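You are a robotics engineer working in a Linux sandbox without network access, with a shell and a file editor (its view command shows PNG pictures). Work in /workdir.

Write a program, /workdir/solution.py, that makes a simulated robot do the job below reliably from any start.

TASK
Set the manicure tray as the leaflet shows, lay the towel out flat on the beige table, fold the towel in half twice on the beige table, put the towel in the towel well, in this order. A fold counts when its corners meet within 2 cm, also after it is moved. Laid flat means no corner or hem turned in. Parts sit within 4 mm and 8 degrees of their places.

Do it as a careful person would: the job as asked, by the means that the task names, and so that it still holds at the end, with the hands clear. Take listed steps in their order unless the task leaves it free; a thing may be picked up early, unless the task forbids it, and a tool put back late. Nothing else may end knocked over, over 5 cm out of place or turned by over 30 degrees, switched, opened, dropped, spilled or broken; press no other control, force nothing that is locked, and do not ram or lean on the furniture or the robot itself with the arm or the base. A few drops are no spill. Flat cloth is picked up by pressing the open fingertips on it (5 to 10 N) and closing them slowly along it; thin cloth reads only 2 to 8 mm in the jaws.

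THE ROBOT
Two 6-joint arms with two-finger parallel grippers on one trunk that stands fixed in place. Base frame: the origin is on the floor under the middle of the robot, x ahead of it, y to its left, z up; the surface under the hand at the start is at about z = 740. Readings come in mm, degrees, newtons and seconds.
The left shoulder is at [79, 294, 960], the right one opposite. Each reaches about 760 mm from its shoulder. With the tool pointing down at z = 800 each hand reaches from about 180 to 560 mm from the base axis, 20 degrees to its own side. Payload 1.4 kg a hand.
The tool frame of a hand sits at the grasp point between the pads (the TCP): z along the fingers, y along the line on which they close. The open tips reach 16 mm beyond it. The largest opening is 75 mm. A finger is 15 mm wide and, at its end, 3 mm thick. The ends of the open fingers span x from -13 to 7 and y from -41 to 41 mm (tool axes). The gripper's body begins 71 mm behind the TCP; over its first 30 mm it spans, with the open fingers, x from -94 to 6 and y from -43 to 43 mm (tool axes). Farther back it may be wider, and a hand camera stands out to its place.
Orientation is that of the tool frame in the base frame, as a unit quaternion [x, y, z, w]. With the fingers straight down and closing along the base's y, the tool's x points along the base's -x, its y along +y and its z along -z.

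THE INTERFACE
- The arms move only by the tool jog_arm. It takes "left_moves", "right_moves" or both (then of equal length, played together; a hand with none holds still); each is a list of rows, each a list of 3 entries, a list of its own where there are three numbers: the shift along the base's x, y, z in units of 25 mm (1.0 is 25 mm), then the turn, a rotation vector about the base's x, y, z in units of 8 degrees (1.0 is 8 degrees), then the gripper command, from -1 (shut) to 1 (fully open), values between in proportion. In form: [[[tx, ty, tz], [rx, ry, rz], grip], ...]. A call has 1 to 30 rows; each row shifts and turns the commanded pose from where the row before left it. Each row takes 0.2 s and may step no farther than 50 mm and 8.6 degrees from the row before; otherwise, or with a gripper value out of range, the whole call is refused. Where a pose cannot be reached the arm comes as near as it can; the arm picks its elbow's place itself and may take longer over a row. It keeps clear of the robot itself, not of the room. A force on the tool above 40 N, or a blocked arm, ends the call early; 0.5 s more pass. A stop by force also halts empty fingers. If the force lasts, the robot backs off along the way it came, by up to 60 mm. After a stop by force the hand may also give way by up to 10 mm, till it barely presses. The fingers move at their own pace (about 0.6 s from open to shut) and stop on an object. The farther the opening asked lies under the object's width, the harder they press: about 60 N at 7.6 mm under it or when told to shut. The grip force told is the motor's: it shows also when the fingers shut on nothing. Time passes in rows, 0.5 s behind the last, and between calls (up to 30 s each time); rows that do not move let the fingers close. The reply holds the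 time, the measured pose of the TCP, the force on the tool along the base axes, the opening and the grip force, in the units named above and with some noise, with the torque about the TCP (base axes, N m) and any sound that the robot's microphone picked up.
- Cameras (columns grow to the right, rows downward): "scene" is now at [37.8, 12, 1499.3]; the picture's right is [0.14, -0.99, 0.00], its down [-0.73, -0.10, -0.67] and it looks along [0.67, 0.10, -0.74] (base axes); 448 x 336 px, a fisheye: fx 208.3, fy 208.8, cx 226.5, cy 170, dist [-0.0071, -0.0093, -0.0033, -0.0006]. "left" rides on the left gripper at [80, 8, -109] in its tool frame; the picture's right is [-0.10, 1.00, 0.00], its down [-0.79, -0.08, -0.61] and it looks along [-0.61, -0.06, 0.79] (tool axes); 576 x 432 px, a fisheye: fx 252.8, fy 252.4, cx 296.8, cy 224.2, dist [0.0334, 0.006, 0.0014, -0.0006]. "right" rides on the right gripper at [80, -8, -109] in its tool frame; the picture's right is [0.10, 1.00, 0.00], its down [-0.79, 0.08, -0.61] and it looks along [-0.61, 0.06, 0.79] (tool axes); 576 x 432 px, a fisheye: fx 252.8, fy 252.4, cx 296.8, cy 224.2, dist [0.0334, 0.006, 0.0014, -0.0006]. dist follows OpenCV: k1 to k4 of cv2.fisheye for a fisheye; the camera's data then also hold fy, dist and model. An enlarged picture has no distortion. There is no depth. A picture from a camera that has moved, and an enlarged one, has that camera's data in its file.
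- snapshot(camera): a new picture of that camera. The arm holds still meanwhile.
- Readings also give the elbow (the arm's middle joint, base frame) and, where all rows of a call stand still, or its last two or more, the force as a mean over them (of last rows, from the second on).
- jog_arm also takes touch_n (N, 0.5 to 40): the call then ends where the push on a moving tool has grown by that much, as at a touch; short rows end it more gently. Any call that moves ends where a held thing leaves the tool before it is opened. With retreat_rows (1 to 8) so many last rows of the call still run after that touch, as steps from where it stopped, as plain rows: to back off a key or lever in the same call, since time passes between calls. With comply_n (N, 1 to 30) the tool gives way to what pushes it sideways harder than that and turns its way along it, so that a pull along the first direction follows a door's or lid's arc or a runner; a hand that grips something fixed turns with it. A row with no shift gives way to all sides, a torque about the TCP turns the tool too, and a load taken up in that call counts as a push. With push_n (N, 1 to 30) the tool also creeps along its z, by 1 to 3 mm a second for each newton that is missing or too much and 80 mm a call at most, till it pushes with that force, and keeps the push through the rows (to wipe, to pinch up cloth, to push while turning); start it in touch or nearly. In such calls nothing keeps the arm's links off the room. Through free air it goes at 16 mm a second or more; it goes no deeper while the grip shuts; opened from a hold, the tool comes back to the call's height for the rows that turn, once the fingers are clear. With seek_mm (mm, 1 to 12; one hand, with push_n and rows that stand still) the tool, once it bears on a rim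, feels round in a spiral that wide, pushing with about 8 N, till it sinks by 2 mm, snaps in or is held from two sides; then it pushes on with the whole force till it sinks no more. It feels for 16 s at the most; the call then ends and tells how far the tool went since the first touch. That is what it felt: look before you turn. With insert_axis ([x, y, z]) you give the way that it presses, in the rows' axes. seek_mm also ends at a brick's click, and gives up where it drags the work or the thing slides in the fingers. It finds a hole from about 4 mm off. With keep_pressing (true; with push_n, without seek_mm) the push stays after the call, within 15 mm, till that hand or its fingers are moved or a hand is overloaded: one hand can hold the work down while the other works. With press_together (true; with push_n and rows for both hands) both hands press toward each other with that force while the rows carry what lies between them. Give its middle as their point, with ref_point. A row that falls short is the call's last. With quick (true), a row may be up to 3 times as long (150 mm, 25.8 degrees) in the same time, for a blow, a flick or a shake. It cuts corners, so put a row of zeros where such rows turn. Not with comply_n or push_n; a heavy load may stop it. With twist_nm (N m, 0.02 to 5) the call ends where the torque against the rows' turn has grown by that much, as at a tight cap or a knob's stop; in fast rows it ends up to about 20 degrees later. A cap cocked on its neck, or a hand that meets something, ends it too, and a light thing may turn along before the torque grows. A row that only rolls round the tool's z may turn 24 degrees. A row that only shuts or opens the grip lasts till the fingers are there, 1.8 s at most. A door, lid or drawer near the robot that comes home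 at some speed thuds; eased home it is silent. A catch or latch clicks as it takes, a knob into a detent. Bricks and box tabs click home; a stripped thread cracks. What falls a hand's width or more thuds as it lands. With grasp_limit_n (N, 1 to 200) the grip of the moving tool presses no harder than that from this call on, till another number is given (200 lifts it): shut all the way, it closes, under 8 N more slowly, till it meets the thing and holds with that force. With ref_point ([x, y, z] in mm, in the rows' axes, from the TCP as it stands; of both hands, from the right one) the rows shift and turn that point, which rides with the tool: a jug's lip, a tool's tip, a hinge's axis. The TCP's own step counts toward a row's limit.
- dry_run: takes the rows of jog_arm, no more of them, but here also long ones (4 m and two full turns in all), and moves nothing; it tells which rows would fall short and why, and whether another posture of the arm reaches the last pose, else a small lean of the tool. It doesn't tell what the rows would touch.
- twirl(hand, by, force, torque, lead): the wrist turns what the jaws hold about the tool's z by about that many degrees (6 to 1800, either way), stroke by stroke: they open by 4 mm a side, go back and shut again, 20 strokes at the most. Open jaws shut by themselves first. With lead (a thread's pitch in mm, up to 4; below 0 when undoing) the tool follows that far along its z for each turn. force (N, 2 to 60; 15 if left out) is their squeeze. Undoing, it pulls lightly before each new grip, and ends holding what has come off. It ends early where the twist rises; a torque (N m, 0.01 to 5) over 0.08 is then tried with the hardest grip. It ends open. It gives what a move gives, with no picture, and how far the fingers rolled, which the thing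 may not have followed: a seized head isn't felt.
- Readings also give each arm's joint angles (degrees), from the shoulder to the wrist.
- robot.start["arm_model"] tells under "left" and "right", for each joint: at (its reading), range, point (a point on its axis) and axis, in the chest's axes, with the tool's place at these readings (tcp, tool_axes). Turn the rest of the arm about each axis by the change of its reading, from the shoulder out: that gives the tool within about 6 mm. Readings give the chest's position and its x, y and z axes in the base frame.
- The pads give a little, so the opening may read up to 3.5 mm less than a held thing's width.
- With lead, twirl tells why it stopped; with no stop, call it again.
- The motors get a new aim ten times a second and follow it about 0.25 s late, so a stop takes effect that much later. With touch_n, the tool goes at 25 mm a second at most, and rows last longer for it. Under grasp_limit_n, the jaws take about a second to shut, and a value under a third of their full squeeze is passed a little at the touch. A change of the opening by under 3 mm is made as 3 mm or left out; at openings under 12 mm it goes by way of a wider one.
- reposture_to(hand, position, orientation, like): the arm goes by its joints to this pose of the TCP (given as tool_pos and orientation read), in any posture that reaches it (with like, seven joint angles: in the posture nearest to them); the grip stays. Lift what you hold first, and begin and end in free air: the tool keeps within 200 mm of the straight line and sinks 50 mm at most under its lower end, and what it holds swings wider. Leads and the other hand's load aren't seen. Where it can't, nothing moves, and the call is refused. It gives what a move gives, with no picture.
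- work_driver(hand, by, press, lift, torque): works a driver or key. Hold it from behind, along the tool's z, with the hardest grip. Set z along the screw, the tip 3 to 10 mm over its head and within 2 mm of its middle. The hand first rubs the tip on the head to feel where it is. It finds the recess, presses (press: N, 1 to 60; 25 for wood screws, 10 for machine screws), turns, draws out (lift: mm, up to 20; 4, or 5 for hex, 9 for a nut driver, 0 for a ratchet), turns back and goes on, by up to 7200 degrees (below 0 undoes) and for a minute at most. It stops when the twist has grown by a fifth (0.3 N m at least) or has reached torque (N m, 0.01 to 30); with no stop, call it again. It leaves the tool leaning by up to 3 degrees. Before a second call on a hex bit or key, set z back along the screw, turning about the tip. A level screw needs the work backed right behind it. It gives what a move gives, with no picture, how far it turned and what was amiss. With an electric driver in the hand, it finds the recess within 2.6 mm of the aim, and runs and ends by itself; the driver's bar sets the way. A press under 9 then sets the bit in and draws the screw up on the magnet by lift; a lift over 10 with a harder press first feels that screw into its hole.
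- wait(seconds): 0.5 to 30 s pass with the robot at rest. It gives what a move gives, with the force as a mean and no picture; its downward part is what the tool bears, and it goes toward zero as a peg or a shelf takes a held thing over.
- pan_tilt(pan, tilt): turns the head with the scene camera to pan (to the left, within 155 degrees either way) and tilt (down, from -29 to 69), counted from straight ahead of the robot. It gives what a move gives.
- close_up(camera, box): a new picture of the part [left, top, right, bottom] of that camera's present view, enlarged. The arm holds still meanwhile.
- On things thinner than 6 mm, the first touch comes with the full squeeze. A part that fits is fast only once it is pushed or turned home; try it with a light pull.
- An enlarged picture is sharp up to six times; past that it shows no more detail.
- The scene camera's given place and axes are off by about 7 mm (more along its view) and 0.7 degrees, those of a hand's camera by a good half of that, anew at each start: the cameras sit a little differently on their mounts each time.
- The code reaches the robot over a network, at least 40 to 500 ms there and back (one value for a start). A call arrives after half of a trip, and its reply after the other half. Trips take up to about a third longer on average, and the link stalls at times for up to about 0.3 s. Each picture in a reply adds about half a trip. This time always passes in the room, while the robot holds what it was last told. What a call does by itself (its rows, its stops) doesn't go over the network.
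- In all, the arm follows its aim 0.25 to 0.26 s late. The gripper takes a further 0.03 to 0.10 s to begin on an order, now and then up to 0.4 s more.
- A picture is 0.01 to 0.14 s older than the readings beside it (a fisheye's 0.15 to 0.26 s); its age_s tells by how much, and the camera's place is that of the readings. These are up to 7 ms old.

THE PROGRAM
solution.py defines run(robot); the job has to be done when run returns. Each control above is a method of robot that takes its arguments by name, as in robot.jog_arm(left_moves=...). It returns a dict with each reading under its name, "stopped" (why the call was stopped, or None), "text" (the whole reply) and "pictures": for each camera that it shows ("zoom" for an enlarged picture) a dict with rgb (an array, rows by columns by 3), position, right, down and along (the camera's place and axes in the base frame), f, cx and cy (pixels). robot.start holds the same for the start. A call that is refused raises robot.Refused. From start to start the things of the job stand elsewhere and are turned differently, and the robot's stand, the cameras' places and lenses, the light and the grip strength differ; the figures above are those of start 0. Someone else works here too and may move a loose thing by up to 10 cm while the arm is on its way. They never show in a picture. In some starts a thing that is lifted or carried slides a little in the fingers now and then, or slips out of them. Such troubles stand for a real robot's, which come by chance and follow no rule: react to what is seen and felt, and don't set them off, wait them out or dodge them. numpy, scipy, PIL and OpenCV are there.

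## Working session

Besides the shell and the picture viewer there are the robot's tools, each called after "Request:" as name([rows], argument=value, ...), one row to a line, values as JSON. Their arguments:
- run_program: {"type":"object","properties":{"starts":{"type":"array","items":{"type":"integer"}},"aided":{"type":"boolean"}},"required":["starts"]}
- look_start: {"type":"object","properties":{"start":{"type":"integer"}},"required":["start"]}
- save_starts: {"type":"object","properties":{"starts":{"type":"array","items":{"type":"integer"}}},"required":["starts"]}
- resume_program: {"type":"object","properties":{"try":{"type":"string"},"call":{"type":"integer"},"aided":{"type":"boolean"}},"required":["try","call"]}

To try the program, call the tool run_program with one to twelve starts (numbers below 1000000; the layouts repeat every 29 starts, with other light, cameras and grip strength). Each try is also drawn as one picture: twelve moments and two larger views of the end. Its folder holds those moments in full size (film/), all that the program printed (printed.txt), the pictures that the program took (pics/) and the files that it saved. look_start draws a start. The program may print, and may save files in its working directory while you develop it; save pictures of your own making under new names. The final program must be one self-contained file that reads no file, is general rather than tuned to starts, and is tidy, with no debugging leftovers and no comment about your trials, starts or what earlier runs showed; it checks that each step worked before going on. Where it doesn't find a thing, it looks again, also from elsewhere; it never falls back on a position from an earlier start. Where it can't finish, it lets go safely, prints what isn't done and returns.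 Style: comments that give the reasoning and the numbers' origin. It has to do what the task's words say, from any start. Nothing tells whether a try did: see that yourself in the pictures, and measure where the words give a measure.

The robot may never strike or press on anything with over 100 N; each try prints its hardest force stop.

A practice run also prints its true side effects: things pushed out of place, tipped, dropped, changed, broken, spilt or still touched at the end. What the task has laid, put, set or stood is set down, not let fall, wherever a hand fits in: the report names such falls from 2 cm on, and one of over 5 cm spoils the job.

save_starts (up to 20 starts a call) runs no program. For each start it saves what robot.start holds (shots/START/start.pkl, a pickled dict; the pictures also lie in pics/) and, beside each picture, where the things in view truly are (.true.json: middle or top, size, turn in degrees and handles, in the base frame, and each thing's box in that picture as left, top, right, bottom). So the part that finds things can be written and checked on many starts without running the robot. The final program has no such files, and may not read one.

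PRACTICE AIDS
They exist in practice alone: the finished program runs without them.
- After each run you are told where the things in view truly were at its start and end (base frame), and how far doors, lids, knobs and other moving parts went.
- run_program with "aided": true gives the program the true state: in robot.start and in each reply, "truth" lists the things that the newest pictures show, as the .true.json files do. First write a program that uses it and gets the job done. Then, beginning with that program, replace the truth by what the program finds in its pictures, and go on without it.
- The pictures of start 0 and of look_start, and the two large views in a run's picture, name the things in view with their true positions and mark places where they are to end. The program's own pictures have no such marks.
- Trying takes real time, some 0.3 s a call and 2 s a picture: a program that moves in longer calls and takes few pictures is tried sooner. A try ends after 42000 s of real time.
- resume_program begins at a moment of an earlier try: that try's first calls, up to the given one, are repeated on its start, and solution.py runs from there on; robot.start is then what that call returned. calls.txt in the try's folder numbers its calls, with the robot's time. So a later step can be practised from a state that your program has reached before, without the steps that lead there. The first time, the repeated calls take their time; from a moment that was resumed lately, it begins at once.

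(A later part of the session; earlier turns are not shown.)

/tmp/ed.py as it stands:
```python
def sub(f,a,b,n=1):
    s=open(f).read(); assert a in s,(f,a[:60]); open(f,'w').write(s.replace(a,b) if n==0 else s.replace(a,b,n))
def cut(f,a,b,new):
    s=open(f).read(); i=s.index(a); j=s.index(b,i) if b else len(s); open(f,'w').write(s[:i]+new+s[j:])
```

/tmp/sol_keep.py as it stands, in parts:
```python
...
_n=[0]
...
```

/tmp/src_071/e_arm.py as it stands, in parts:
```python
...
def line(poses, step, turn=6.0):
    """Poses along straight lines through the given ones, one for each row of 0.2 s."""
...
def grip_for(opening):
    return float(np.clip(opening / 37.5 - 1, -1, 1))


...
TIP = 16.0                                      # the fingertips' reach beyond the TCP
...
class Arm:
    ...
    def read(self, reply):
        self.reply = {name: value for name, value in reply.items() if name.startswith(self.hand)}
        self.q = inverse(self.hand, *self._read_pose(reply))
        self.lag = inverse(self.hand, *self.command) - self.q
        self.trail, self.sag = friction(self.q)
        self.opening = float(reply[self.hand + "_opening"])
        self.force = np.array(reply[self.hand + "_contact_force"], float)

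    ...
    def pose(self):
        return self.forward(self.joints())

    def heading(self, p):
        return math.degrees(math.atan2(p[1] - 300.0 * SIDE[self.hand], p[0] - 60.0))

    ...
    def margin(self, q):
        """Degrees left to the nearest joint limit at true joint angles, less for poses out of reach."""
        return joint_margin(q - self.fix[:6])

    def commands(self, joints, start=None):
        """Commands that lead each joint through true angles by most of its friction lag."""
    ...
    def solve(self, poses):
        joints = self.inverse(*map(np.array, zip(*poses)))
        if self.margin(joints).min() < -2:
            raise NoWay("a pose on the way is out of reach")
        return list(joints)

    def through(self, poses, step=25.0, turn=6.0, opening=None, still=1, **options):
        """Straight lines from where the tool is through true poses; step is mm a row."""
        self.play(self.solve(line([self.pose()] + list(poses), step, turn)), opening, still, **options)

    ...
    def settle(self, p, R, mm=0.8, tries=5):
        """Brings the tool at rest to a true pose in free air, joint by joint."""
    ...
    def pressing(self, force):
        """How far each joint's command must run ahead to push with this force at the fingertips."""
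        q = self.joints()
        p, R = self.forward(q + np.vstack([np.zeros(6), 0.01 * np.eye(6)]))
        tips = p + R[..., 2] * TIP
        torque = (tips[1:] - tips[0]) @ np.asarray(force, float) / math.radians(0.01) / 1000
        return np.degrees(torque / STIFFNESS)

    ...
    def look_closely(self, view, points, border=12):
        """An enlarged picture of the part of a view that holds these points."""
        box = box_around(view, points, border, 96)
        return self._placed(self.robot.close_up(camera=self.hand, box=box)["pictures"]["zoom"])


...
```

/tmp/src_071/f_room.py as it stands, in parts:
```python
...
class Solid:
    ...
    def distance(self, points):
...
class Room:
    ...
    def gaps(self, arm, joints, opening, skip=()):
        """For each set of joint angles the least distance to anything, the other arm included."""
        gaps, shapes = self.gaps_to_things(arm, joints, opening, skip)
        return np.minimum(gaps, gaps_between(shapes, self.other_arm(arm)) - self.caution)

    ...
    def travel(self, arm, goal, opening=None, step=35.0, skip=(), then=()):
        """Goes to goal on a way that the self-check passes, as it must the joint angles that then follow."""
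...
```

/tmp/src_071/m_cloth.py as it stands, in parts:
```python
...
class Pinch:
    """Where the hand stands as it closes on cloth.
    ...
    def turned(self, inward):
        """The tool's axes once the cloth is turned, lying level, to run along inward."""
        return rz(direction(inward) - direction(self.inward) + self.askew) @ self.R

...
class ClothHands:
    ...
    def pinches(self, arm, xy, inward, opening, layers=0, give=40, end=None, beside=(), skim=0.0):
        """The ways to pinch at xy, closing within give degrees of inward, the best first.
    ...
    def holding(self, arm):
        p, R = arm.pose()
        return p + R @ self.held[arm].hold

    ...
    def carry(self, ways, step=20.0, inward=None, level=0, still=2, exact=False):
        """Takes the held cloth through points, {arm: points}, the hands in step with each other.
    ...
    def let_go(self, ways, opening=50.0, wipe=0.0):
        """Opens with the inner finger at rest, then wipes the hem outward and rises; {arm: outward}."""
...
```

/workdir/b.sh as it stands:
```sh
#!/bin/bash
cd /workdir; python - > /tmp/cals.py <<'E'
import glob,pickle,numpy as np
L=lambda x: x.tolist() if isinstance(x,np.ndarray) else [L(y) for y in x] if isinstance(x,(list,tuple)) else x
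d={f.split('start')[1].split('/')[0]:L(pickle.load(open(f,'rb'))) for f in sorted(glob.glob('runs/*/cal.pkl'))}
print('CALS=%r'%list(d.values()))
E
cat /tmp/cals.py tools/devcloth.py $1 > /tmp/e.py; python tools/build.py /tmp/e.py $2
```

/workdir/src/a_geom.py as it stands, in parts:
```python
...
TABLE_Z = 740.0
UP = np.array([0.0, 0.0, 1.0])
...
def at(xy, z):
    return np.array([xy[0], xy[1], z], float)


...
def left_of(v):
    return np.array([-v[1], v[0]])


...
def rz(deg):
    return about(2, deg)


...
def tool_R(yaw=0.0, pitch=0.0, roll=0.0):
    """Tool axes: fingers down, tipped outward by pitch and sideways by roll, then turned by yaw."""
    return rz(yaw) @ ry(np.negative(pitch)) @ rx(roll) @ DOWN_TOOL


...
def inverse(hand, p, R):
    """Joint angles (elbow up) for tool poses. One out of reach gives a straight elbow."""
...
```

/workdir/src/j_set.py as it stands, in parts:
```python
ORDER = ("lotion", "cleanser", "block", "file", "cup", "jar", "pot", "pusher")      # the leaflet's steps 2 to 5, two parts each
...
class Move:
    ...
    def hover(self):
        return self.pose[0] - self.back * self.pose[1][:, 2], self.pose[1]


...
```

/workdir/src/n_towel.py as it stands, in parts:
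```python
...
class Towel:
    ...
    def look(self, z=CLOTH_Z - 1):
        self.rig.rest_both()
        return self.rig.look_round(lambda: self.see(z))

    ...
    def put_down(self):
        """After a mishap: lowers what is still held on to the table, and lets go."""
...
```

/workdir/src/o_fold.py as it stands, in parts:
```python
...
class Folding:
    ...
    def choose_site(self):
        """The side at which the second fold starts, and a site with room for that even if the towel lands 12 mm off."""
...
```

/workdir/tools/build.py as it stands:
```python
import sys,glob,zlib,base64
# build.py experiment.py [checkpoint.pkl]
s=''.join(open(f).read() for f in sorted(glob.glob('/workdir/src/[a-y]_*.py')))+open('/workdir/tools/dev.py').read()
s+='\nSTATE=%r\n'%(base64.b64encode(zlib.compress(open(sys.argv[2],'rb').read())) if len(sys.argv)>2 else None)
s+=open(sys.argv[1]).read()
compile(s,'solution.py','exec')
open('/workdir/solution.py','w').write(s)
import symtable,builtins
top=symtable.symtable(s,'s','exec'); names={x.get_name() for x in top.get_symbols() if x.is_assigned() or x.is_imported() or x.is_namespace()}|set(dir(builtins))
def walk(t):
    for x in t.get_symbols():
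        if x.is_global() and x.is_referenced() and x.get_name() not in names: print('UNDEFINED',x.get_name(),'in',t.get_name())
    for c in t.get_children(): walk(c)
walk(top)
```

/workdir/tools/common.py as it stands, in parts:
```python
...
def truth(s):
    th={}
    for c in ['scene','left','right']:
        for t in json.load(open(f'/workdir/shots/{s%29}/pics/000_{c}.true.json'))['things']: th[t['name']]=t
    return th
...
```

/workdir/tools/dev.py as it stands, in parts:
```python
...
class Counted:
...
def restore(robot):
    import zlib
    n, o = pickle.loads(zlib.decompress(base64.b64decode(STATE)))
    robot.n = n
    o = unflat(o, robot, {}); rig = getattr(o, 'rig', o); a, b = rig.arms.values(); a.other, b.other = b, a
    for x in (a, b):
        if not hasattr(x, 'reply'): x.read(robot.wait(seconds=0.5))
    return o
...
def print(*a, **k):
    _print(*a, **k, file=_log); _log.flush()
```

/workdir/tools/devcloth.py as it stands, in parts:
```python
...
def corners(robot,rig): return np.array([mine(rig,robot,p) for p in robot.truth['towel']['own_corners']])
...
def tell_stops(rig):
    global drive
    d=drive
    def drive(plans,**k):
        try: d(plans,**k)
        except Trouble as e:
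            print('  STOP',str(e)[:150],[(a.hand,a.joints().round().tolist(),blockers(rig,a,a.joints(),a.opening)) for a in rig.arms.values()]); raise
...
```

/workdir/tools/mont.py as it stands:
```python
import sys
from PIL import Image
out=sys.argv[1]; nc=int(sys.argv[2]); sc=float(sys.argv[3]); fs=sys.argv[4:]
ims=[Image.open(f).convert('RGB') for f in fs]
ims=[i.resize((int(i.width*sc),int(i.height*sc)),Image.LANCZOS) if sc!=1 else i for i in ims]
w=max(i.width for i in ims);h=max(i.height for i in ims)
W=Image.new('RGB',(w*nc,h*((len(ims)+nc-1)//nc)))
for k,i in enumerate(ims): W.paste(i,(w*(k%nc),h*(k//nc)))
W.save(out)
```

```bash
cd /workdir && grep -E "^site|_fold call|well call" runs/070_start9/log.txt | cut -c1-150; ls runs/070_start9/ck_*; grep -n -A12 "def tool_R" src/*.py | head -30; cat > lib35.py <<'E'
RAISE=[0.0]
_pose=Pinch.pose
def _pose2(s,w):
    p,R=_pose(s,w); return p+s.__dict__.setdefault('up',RAISE[0])*UP,R
Pinch.pose=_pose2
def side_cam(T,xy):
    a=T.right; best=None
    for d in (230,270,320):
        for z in (800,840,880,920):
            for off in (0,-25,25,-45):
                h=a.heading(xy)+off; p=at(xy-d*rz(h)[:2,0],z); q=a.inverse(p,tool_R(h,75))
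                if a.margin(q)>3 and T.rig.room.gaps(a,[q],10.,ORDER)[0]>15: return T.rig.room.travel(a,q,10.,skip=ORDER)
def sidepic(T,xy,tag,z=790):
    a=T.right; v=a.look(); s=125
    im=a.look_closely(v,at(xy,z)+np.array([[s,0,0],[-s,0,0],[0,s,0],[0,-s,0]]),0).rgb
    im=cv2.resize(im,(440,440*im.shape[0]//im.shape[1]),interpolation=cv2.INTER_AREA); cv2.putText(im,tag,(3,14),0,.5,(255,255,255),1)
    _n[0]+=1; cv2.imwrite('s%02d.png'%_n[0],im[...,::-1])
def state(robot,T,o,order=None):
    c=corners(robot,T.rig); mid,sz,turn=cv2.minAreaRect(o.points.astype(np.float32)); u=rz(turn)[:2,0]; v=left_of(u)
    if sz[0]<sz[1]: u,v=v,u
    r=np.array(mid)-c[:,:2].mean(0); A=np.c_[u*np.sign(r@u),-v*np.sign(r@v)]
    order=np.argsort(c[:,2]) if order is None else order
    return order,(c[order[1:]]-c[order[0]])[:,:2]@A,spatial.distance.pdist(c[:,:2]).max(),np.array(mid),A.T,np.sort(sz)[::-1]
def grab(T,xy,way,opening,layers,up,limit=200,force=None):
    H=T.hands; a=T.left; RAISE[0]=up
    try: p=H.pinches(a,xy,way,opening,layers,10)[0]
    finally: RAISE[0]=0.
    T.rig.room.travel(a,a.inverse(*p.hover()),p.opening); H.held[a]=p
    P,R=p.pose(p.opening); a.through([(P+22*UP,R)],step=12.); a.settle(P+22*UP,R,mm=1.5,tries=2)
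    way=a.commands(a.solve(line([a.pose(),(P,R)],4.0))); push=a.pressing([0,0,-(force or 8)])
    widths=list(np.arange(p.opening-4,4,-4.0))+[0.0]*3
    closing=a.commands(a.solve([p.pose(mm) for mm in widths]),a.inverse(P,R))
    drive({a:(way+[way[-1]+push*k for k in (.5,1,1)]+[q+push for q in closing],[grip_for(mm) for mm in [p.opening]*(3+len(way))+widths])},grasp_limit_n=limit)
    return p
def unpinch(T,xy,way,up,force,opening=75.):
    H=T.hands; a=T.left; p=H.held[a]; R=p.turned(way); P=at(xy,TABLE_Z+up)-R@[p.edge,0,TIP]
    down=a.commands(a.solve(line([a.pose(),(P,R)],6.0))); push=a.pressing([0,0,-force]); ws=list(np.arange(a.opening+2,opening,4.))+[opening]*3
    drive({a:(down+[down[-1]+push*k for k in [.5,1]+[1]*len(ws)],[a.grip]*(len(down)+2)+[grip_for(w) for w in ws])},grasp_limit_n=200)
    z=a.pose()[0][2]-TIP-TABLE_Z; H.held.pop(a); a.through([(P+15*UP,R),(P+60*UP,R)],step=10.); return z
def mid(T,S,pic,axis=0,off=(0,0),up=14.,force=4.,limit=200,press=8.,turn=0):
    _,_,_,m,A,(L,W)=S; H=T.hands; a=T.left; xy=m+np.array(off)@A; way=A[axis]
    grab(T,xy,way,75.,0,11.,limit,press); w=a.opening; pic('pinched %.1f'%w)
    goal=T.spot+np.array(off)@A
    H.carry({a:[at(xy,TABLE_Z+60),at(goal,TABLE_Z+150)]},12,{a:rz(turn)[:2,:2]@way},2); pic('lifted %.1f'%a.opening,850)
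    H.carry({a:[at(goal,TABLE_Z+130)]},12,{a:way},2)
    H.carry({a:[at(goal,TABLE_Z+45)]},10,{a:way},2); pic('down')
    z=unpinch(T,goal,way,up,force); return 'w %.1f z %.0f'%(w,z)
def hem(T,S,pic,D=58.,side=0.,limit=200,drop=36.,turn=0):
    _,_,_,m,A,(L,W)=S; H=T.hands; a=T.left; ah=A[0]; hold=L/2-D; hang=L-D; xy=m-hold*ah+side*A[1]
    grab(T,xy,ah,D+15,4.7,0.,limit); w=a.opening; pic('pinched %.1f'%w); g=T.spot-hold*ah+side*A[1]
    H.carry({a:[at(xy+10*ah,TABLE_Z+50),at(xy+.6*hang*ah,TABLE_Z+hang+15),at(g+200*ah,TABLE_Z+hang+50)]},14,{a:ah},2); pic('lifted',850)
    H.carry({a:[at(g+130*ah,TABLE_Z+125),at(g+55*ah,TABLE_Z+72),at(g,TABLE_Z+drop)]},12,{a:ah},2); pic('down')
    H.let_go({a:-ah}); return 'w %.1f'%w
def series(robot,T,variants,pics):
    o=T.look(); S=state(robot,T,o); T.spot=S[3]; print('START',S[1].round().astype(int).tolist(),'%.0f'%S[2],S[5].round())
    for name,f,k in variants:
        def pic(tag,z=790):
            if pics:
                sidepic(T,T.hands.holding(T.left)[:2] if T.hands.held else T.spot,name+' '+tag,z); c=corners(robot,T.rig)[S[0]]
                print('   ',tag,np.c_[(c-c[0])[1:,:2]@S[4].T,(c-c[0])[1:,2]].round().astype(int).tolist())
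        if pics: side_cam(T,S[3])
        try: note=f(T,S,pic,**k); pic('after')
        except Trouble as e: note='TROUBLE %s'%str(e)[:80]; T.put_down()
        T.last=name; o=T.look(); N=state(robot,T,o,S[0])
        print('VAR',name,'delta',(N[1]-S[1]).round().astype(int).tolist(),'gap %.0f -> %.0f'%(S[2],N[2]),N[5].round(),'top',robot.truth['towel']['top_z'],'miss',(N[3]-T.spot).round(),note,'t %d'%robot.t); S=N
        if S[2]>45: break
E
cat > exp35.py <<'E'
def run(robot):
    robot=Counted(robot); rig=restore(robot); T=Towel(rig); T.site=T.choose_site(); tell_stops(rig)
    try: series(robot,T,[('Ma',mid,dict(axis=0)),('Mc',mid,dict(axis=1)),('H',hem,{})],True)
    except Exception:
        import traceback; print('EXC',traceback.format_exc()[-900:])
E
```

```text
site [280. 144.] 0 fold -1 [290. 152.] 0 258.0 466.0
first_fold call 158 t 345 [[314, 420, 750], [320, 170, 748], [327, 152, 743], [309, 409, 743]] open 0.53 top 761.0 sides [250  19 257  13] area 453 re
second_fold call 176 t 384 [[313, 413, 749], [305, 409, 761], [312, 403, 765], [307, 402, 743]] open 0.27 top 776.0 sides [14 10 22 13] area 238 rect 
put_in_well call 196 t 440 [[331, 60, 754], [322, 57, 765], [328, 52, 772], [332, 48, 749]] open 0.27 top 776.0 sides [14 10 23 13] area 222 rect [173
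runs/070_start9/ck_119.pkl
runs/070_start9/ck_158.pkl
runs/070_start9/ck_176.pkl
runs/070_start9/ck_196.pkl
runs/070_start9/ck_53.pkl
runs/070_start9/ck_84.pkl
src/a_geom.py:79:def tool_R(yaw=0.0, pitch=0.0, roll=0.0):
src/a_geom.py-80-    """Tool axes: fingers down, tipped outward by pitch and sideways by roll, then turned by yaw."""
src/a_geom.py-81-    return rz(yaw) @ ry(np.negative(pitch)) @ rx(roll) @ DOWN_TOOL
src/a_geom.py-82-
src/a_geom.py-83-
src/a_geom.py-84-# Link lengths and joint ranges are those of robot.start["arm_model"], moved to
src/a_geom.py-85-# the posture in which the upper arm stands upright and the tool points down.
src/a_geom.py-86-SIDE = {"left": 1.0, "right": -1.0}
src/a_geom.py-87-UPPER_ARM = 264.0
src/a_geom.py-88-FOREARM = np.array([245.0, 0.0, 60.0])
src/a_geom.py-89-WRIST_DROP = 74.0
src/a_geom.py-90-TCP_FROM_WRIST = np.array([44.0, 0.0, 166.3])
src/a_geom.py-91-JOINT_LOW = np.array([-148.0, -88.0, -88.0, -178.0, -88.0, -118.0])
```

```bash
cd /workdir && cp solution.py /tmp/final_071.py && sed -i '/^    def rays(self, px):/,+2d' src/b_cam.py && cat lib35.py exp35.py > /tmp/x.py && ./b.sh /tmp/x.py runs/070_start9/ck_176.pkl; sed -n 174,178p runs/070_start9/calls.txt
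```

```text
174 385.7 s close_up
175 386.2 s snapshot
176 386.8 s close_up
177 387.5 s dry_run
178 392.9 s jog_arm
```

Request:
resume_program(try="070_start9", call=176, aided=true)

```text
start 9: the program ran to its end; ended at 464 s after 37 calls; force stops 0; side effects: none; picture: runs/072_start9/film.png
truly, at the start (base frame, mm): manicure tray middle [417.0, -14.0, 752.0], turned -173.0 degrees; hand lotion bottle middle [395.0, -294.0, 797.0], turned 99.0 degrees; cleanser bottle middle [347.0, -363.0, 790.0], turned -162.0 degrees; shine block middle [520.0, -284.0, 790.0], turned 177.0 degrees; salon file middle [595.0, -286.0, 805.0], turned -90.0 degrees; soaking cup middle [456.0, -415.0, 765.0], turned 100.0 degrees; cuticle cream jar middle [285.0, -341.0, 762.0], turned 178.0 degrees; dappen pot middle [636.0, -136.0, 758.0], turned -130.0 degrees; cuticle pusher middle [447.0, -365.0, 806.0], turned -90.0 degrees; towel middle [457.0, 222.0, 764.0], its own corners [[539.0, 299.0, 744.0], [466.0, 230.0, 743.0], [315.0, 148.0, 749.0], [477.0, 308.0, 747.0]], 26% lying open; beige table top [677.0, -440.0, 740.0], turned -90.0 degrees; towel well top [409.0, 47.0, 746.0], turned -173.0 degrees; manicure board middle [482.0, -325.0, 754.0], turned -90.0 degrees
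truly, at the end (base frame, mm): manicure tray middle [422.0, -44.0, 752.0], turned -172.0 degrees; hand lotion bottle middle [395.0, -294.0, 797.0], turned 99.0 degrees; cleanser bottle middle [347.0, -363.0, 790.0], turned -162.0 degrees; shine block middle [520.0, -284.0, 790.0], turned 177.0 degrees; salon file middle [595.0, -286.0, 805.0], turned -90.0 degrees; soaking cup middle [456.0, -415.0, 765.0], turned 100.0 degrees; cuticle cream jar middle [285.0, -341.0, 762.0], turned 178.0 degrees; dappen pot middle [636.0, -136.0, 758.0], turned -130.0 degrees; cuticle pusher middle [447.0, -365.0, 806.0], turned -90.0 degrees; towel middle [388.0, 361.0, 756.0], its own corners [[312.0, 421.0, 743.0], [306.0, 418.0, 750.0], [315.0, 416.0, 760.0], [373.0, 400.0, 743.0]], 25% lying open; beige table top [677.0, -440.0, 740.0], turned -90.0 degrees; towel well top [414.0, 17.0, 746.0], turned -172.0 degrees
```

```bash
cd /workdir; d=runs/$(ls runs | tail -1); echo $d; cat $d/log.txt; python tools/mont.py v/m.png 4 0.85 $d/s[0-9]*.png
```

```text
runs/072_start9
START [[6, 11], [-2, 7], [5, 1]] 12 [179. 142.]
    pinched 14.8 [[4, 12, 5], [2, 7, 22], [14, -4, 30]]
    lifted 13.7 [[-21, 20, 34], [-36, 13, 39], [-40, 2, 57]]
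    down [[-55, 20, 1], [-61, 18, 8], [-50, 12, 14]]
    after [[-59, 26, 0], [-65, 24, 7], [-56, 21, 17]]
VAR Ma delta [[-64, 17], [-62, 18], [-61, 22]] gap 12 -> 69 [177. 141.] top 780.0 miss [5. 7.] w 14.8 z 15 t 462
```

View /workdir/v/m.png

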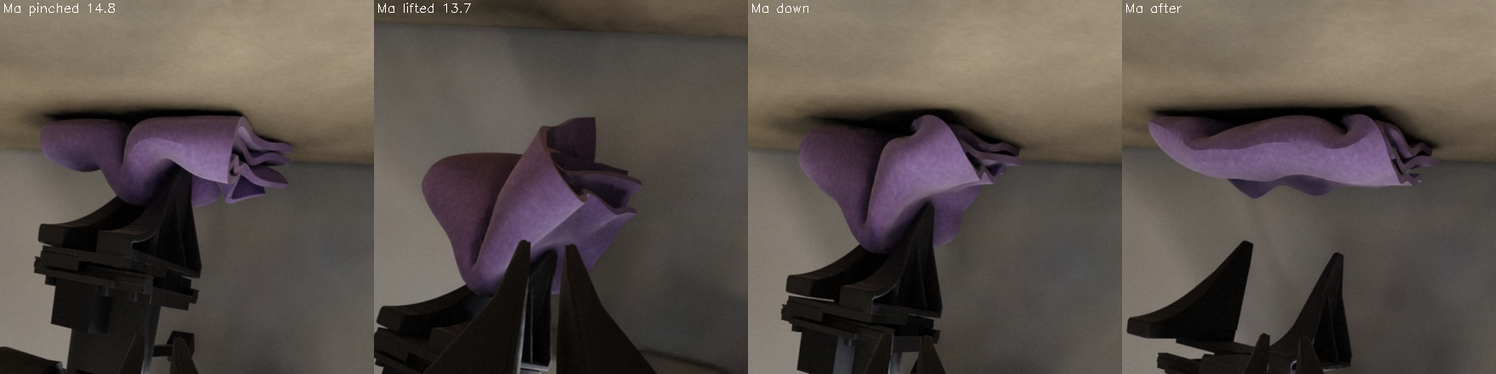

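```bash
cd /workdir && python - <<'E'
exec(open('/tmp/ed.py').read())
f='lib35.py'
sub(f,"press=8.,turn=0):\n    _,_,_,m,A,(L,W)=S; H=T.hands; a=T.left; xy=m+np","press=8.,turn=0,trail=(0,0),hang=100):\n    _,_,_,m,A,(L,W)=S; H=T.hands; a=T.left; xy=m+np")
cut(f,"    H.carry({a:[at(xy,TABLE_Z+60),at(goal,TABLE_Z+150)]}","    z=unpinch",'''    t=np.array(trail)@A
    H.carry({a:[at(xy+8*t,TABLE_Z+50),at(xy+.5*hang*t,TABLE_Z+hang+15),at(goal+1.3*hang*t,TABLE_Z+hang+50)]},14,{a:way},2); pic('lifted %.1f'%a.opening,850)
    H.carry({a:[at(goal+1.05*hang*t,TABLE_Z+hang+5),at(goal+.5*hang*t,TABLE_Z+.55*hang+10),at(goal+8*t,TABLE_Z+26)]},12,{a:way},2); pic('down')
''')
sub(f,"im=cv2.resize(im,(440,","im=cv2.resize(im[::-1,::-1] if v.R[2,1]>0 else im,(440,")
sub('exp35.py',"[('Ma',mid,dict(axis=0)),('Mc',mid,dict(axis=1)),('H',hem,{})]","[('H',hem,{}),('Mn',mid,dict(off=(-38,0),trail=(1,0),hang=110)),('Mf',mid,dict(off=(30,0),trail=(-1,0),hang=110))]")
E
cat > r.sh <<'E'
#!/bin/bash
cd /workdir; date; d=runs/$(ls runs | tail -1); echo $d; cat $d/log.txt; ls $d/s[0-9]*.png >/dev/null 2>&1 && python tools/mont.py v/m.png 4 0.85 $d/s[0-9]*.png
E
chmod +x r.sh; cat lib35.py exp35.py > /tmp/x.py && ./b.sh /tmp/x.py runs/070_start9/ck_176.pkl
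```

```text
(no output)
```

Request:
resume_program(try="070_start9", call=176, aided=true)

```text
start 9: the program ran to its end; ended at 632 s after 87 calls; force stops 0; side effects: none; picture: runs/073_start9/film.png
truly, at the start (base frame, mm): manicure tray middle [417.0, -14.0, 752.0], turned -173.0 degrees; hand lotion bottle middle [395.0, -294.0, 797.0], turned 99.0 degrees; cleanser bottle middle [347.0, -363.0, 790.0], turned -162.0 degrees; shine block middle [520.0, -284.0, 790.0], turned 177.0 degrees; salon file middle [595.0, -286.0, 805.0], turned -90.0 degrees; soaking cup middle [456.0, -415.0, 765.0], turned 100.0 degrees; cuticle cream jar middle [285.0, -341.0, 762.0], turned 178.0 degrees; dappen pot middle [636.0, -136.0, 758.0], turned -130.0 degrees; cuticle pusher middle [447.0, -365.0, 806.0], turned -90.0 degrees; towel middle [457.0, 222.0, 764.0], its own corners [[539.0, 299.0, 744.0], [466.0, 230.0, 743.0], [315.0, 148.0, 749.0], [477.0, 308.0, 747.0]], 26% lying open; beige table top [677.0, -440.0, 740.0], turned -90.0 degrees; towel well top [409.0, 47.0, 746.0], turned -173.0 degrees; manicure board middle [482.0, -325.0, 754.0], turned -90.0 degrees
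truly, at the end (base frame, mm): manicure tray middle [422.0, -44.0, 752.0], turned -172.0 degrees; hand lotion bottle middle [395.0, -294.0, 797.0], turned 99.0 degrees; cleanser bottle middle [347.0, -363.0, 790.0], turned -162.0 degrees; shine block middle [520.0, -284.0, 790.0], turned 177.0 degrees; salon file middle [595.0, -286.0, 805.0], turned -90.0 degrees; soaking cup middle [456.0, -415.0, 765.0], turned 100.0 degrees; cuticle cream jar middle [285.0, -341.0, 762.0], turned 178.0 degrees; dappen pot middle [636.0, -136.0, 758.0], turned -130.0 degrees; cuticle pusher middle [447.0, -365.0, 806.0], turned -90.0 degrees; towel middle [389.0, 355.0, 752.0], its own corners [[307.0, 411.0, 748.0], [295.0, 397.0, 760.0], [305.0, 395.0, 766.0], [297.0, 388.0, 744.0]], 27% lying open; beige table top [677.0, -440.0, 740.0], turned -90.0 degrees; towel well top [414.0, 17.0, 746.0], turned -172.0 degrees
```

```bash
cd /workdir && ./r.sh
```

```text
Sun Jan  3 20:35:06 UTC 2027
runs/073_start9
START [[6, 11], [-2, 7], [5, 1]] 12 [179. 142.]
    pinched 13.7 [[-2, 22, 29], [7, 21, 51], [20, 18, 53]]
    lifted [[5, 16, 37], [13, 9, 54], [37, 6, 58]]
    down [[11, 15, 34], [31, 7, 53], [41, 7, 50]]
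    after [[6, 10, 5], [-2, 6, 17], [4, -3, 21]]
VAR H delta [[1, -2], [1, -1], [-2, -4]] gap 12 -> 13 [181. 142.] top 775.0 miss [-4.  5.] w 13.7 t 448
    pinched 16.4 [[2, 8, 5], [-7, 0, 12], [3, -12, 17]]
    lifted 15.6 [[-8, 10, 19], [-25, 1, 23], [-18, -11, 39]]
    down [[-3, 11, 5], [-23, 1, 6], [-18, -11, 25]]
    after [[1, 11, 4], [-39, 8, 9], [-35, 1, 20]]
VAR Mn delta [[-6, 2], [-38, 0], [-39, 3]] gap 13 -> 41 [173. 144.] top 776.0 miss [-3. -0.] w 16.4 z 13 t 540
    pinched 16.8 [[4, 14, 11], [-12, 11, 24], [-3, -1, 37]]
    lifted 16.4 [[3, 17, 20], [-15, 9, 14], [-20, 4, 30]]
    down [[16, 19, 4], [1, 11, 16], [7, 5, 22]]
    after [[13, 21, 4], [-1, 9, 16], [9, 6, 22]]
VAR Mf delta [[13, 10], [39, 3], [45, 6]] gap 41 -> 25 [181. 142.] top 778.0 miss [-3. -6.] w 16.8 z 13 t 630
```

View /workdir/v/m.png

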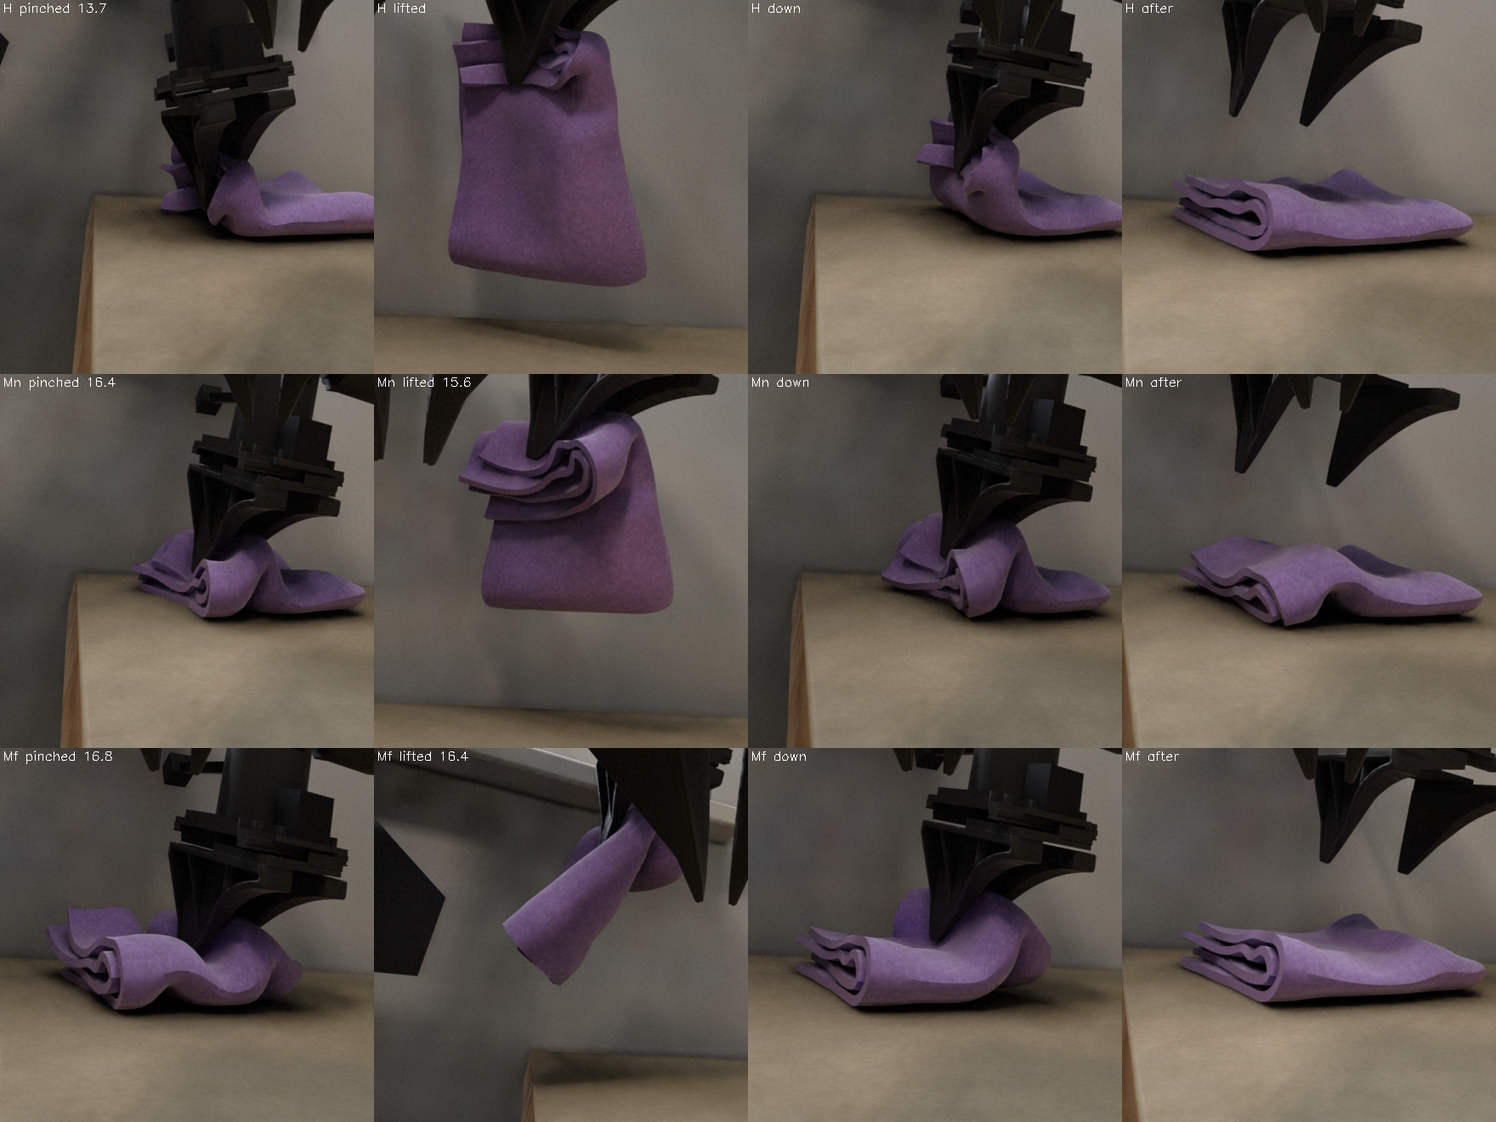

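```bash
cd /workdir && ls && wc -l src/*.py && cat fin.sh bf.sh b.sh r.sh sm.sh
```

```text
b.sh
bf.sh
e.sh
exp1.py
exp10.py
exp11.py
exp12.py
exp13.py
exp14.py
exp15.py
exp16.py
exp17.py
exp18.py
exp19.py
exp2.py
exp20.py
exp21.py
exp22.py
exp23.py
exp24.py
exp25.py
exp26.py
exp27.py
exp28.py
exp3.py
exp30.py
exp31.py
exp32.py
exp33.py
exp34.py
exp35.py
exp4.py
exp5.py
exp6.py
exp7.py
exp8.py
exp9.py
fin.sh
last.sh
lg.sh
lib21.py
lib35.py
pics
r.sh
runs
s.sh
shots
sm.sh
solution.py
src
st.sh
start0
tools
v
var.sh
   131 src/a_geom.py
    42 src/b_cam.py
    61 src/c_edges.py
   127 src/d_tray.py
   287 src/e_arm.py
   214 src/f_room.py
   269 src/g_rig.py
   218 src/h_part.py
   197 src/i_find.py
   539 src/j_set.py
   285 src/m_cloth.py
   488 src/n_towel.py
   212 src/o_fold.py
    26 src/z_main.py
  3096 total
#!/bin/bash
cd /workdir; cat src/[a-z]_*.py > solution.py; python -m pyflakes solution.py 2>/dev/null; python - <<'P'
import symtable,builtins,re
s=open('/workdir/solution.py').read(); compile(s,'s','exec')
top=symtable.symtable(s,'s','exec'); names={x.get_name() for x in top.get_symbols() if x.is_assigned() or x.is_imported() or x.is_namespace()}|set(dir(builtins))
def walk(t):
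    for x in t.get_symbols():
        if x.is_global() and x.is_referenced() and x.get_name() not in names: print('UNDEFINED',x.get_name(),'in',t.get_name())
    for c in t.get_children(): walk(c)
walk(top)
for n in set(re.findall(r'def (\w+)',s))|set(re.findall(r'^([A-Z_]+)\b',s,re.M)):
    if len(re.findall(r'\b%s\b'%n,s))<2 and not n.startswith('__') and n!='run': print('UNUSED',n)
print(len(s.split('\n')),'lines, longest',max(map(len,s.split('\n'))), 'truth' in s, 'open(' in s)
P
#!/bin/bash
# full job with logging
cd /workdir; (sed 's/^def run(/def main(/' src/z_main.py; cat ${1:-exp30.py}) > /tmp/full.py; ./b.sh /tmp/full.py $2
#!/bin/bash
cd /workdir; python - > /tmp/cals.py <<'E'
import glob,pickle,numpy as np
L=lambda x: x.tolist() if isinstance(x,np.ndarray) else [L(y) for y in x] if isinstance(x,(list,tuple)) else x
d={f.split('start')[1].split('/')[0]:L(pickle.load(open(f,'rb'))) for f in sorted(glob.glob('runs/*/cal.pkl'))}
print('CALS=%r'%list(d.values()))
E
cat /tmp/cals.py tools/devcloth.py $1 > /tmp/e.py; python tools/build.py /tmp/e.py $2
#!/bin/bash
cd /workdir; date; d=runs/$(ls runs | tail -1); echo $d; cat $d/log.txt; ls $d/s[0-9]*.png >/dev/null 2>&1 && python tools/mont.py v/m.png 4 0.85 $d/s[0-9]*.png
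#!/bin/bash
# one-line summaries of a batch
cd /workdir; b=${1:-$(ls runs | tail -1 | cut -c1-3)}; date
for d in $(ls -d runs/${b}_* | sort -t t -k3 -n); do s=${d#*start}; echo "== $s (L$((s%29))): $(grep -E ' call [0-9]+ t [0-9]+ \[\[' $d/log.txt | awk '{printf "%s ", $1}')"
grep -E 'PARTS|^Tray|STOP |EXC|CAP|^Towel|^Stopped|^Done|^Not done|DONE|TROUBLE' $d/log.txt | cut -c1-110 | tr '\n' '|'; echo
python3 - $d <<'P'
import sys,re
L=open(sys.argv[1]+'/log.txt').read().split('\n'); o=[]
for a,b in zip(L,L[1:]):
    if b.startswith('   GAPS'):
        g=sorted(map(float,re.search(r'\[(.*?)\]',b).group(1).split())); o.append('%s %d'%(a.split()[0][:6],g[1] if a.startswith('first') else g[-1]))
print('   gaps',*o)
P
done
```

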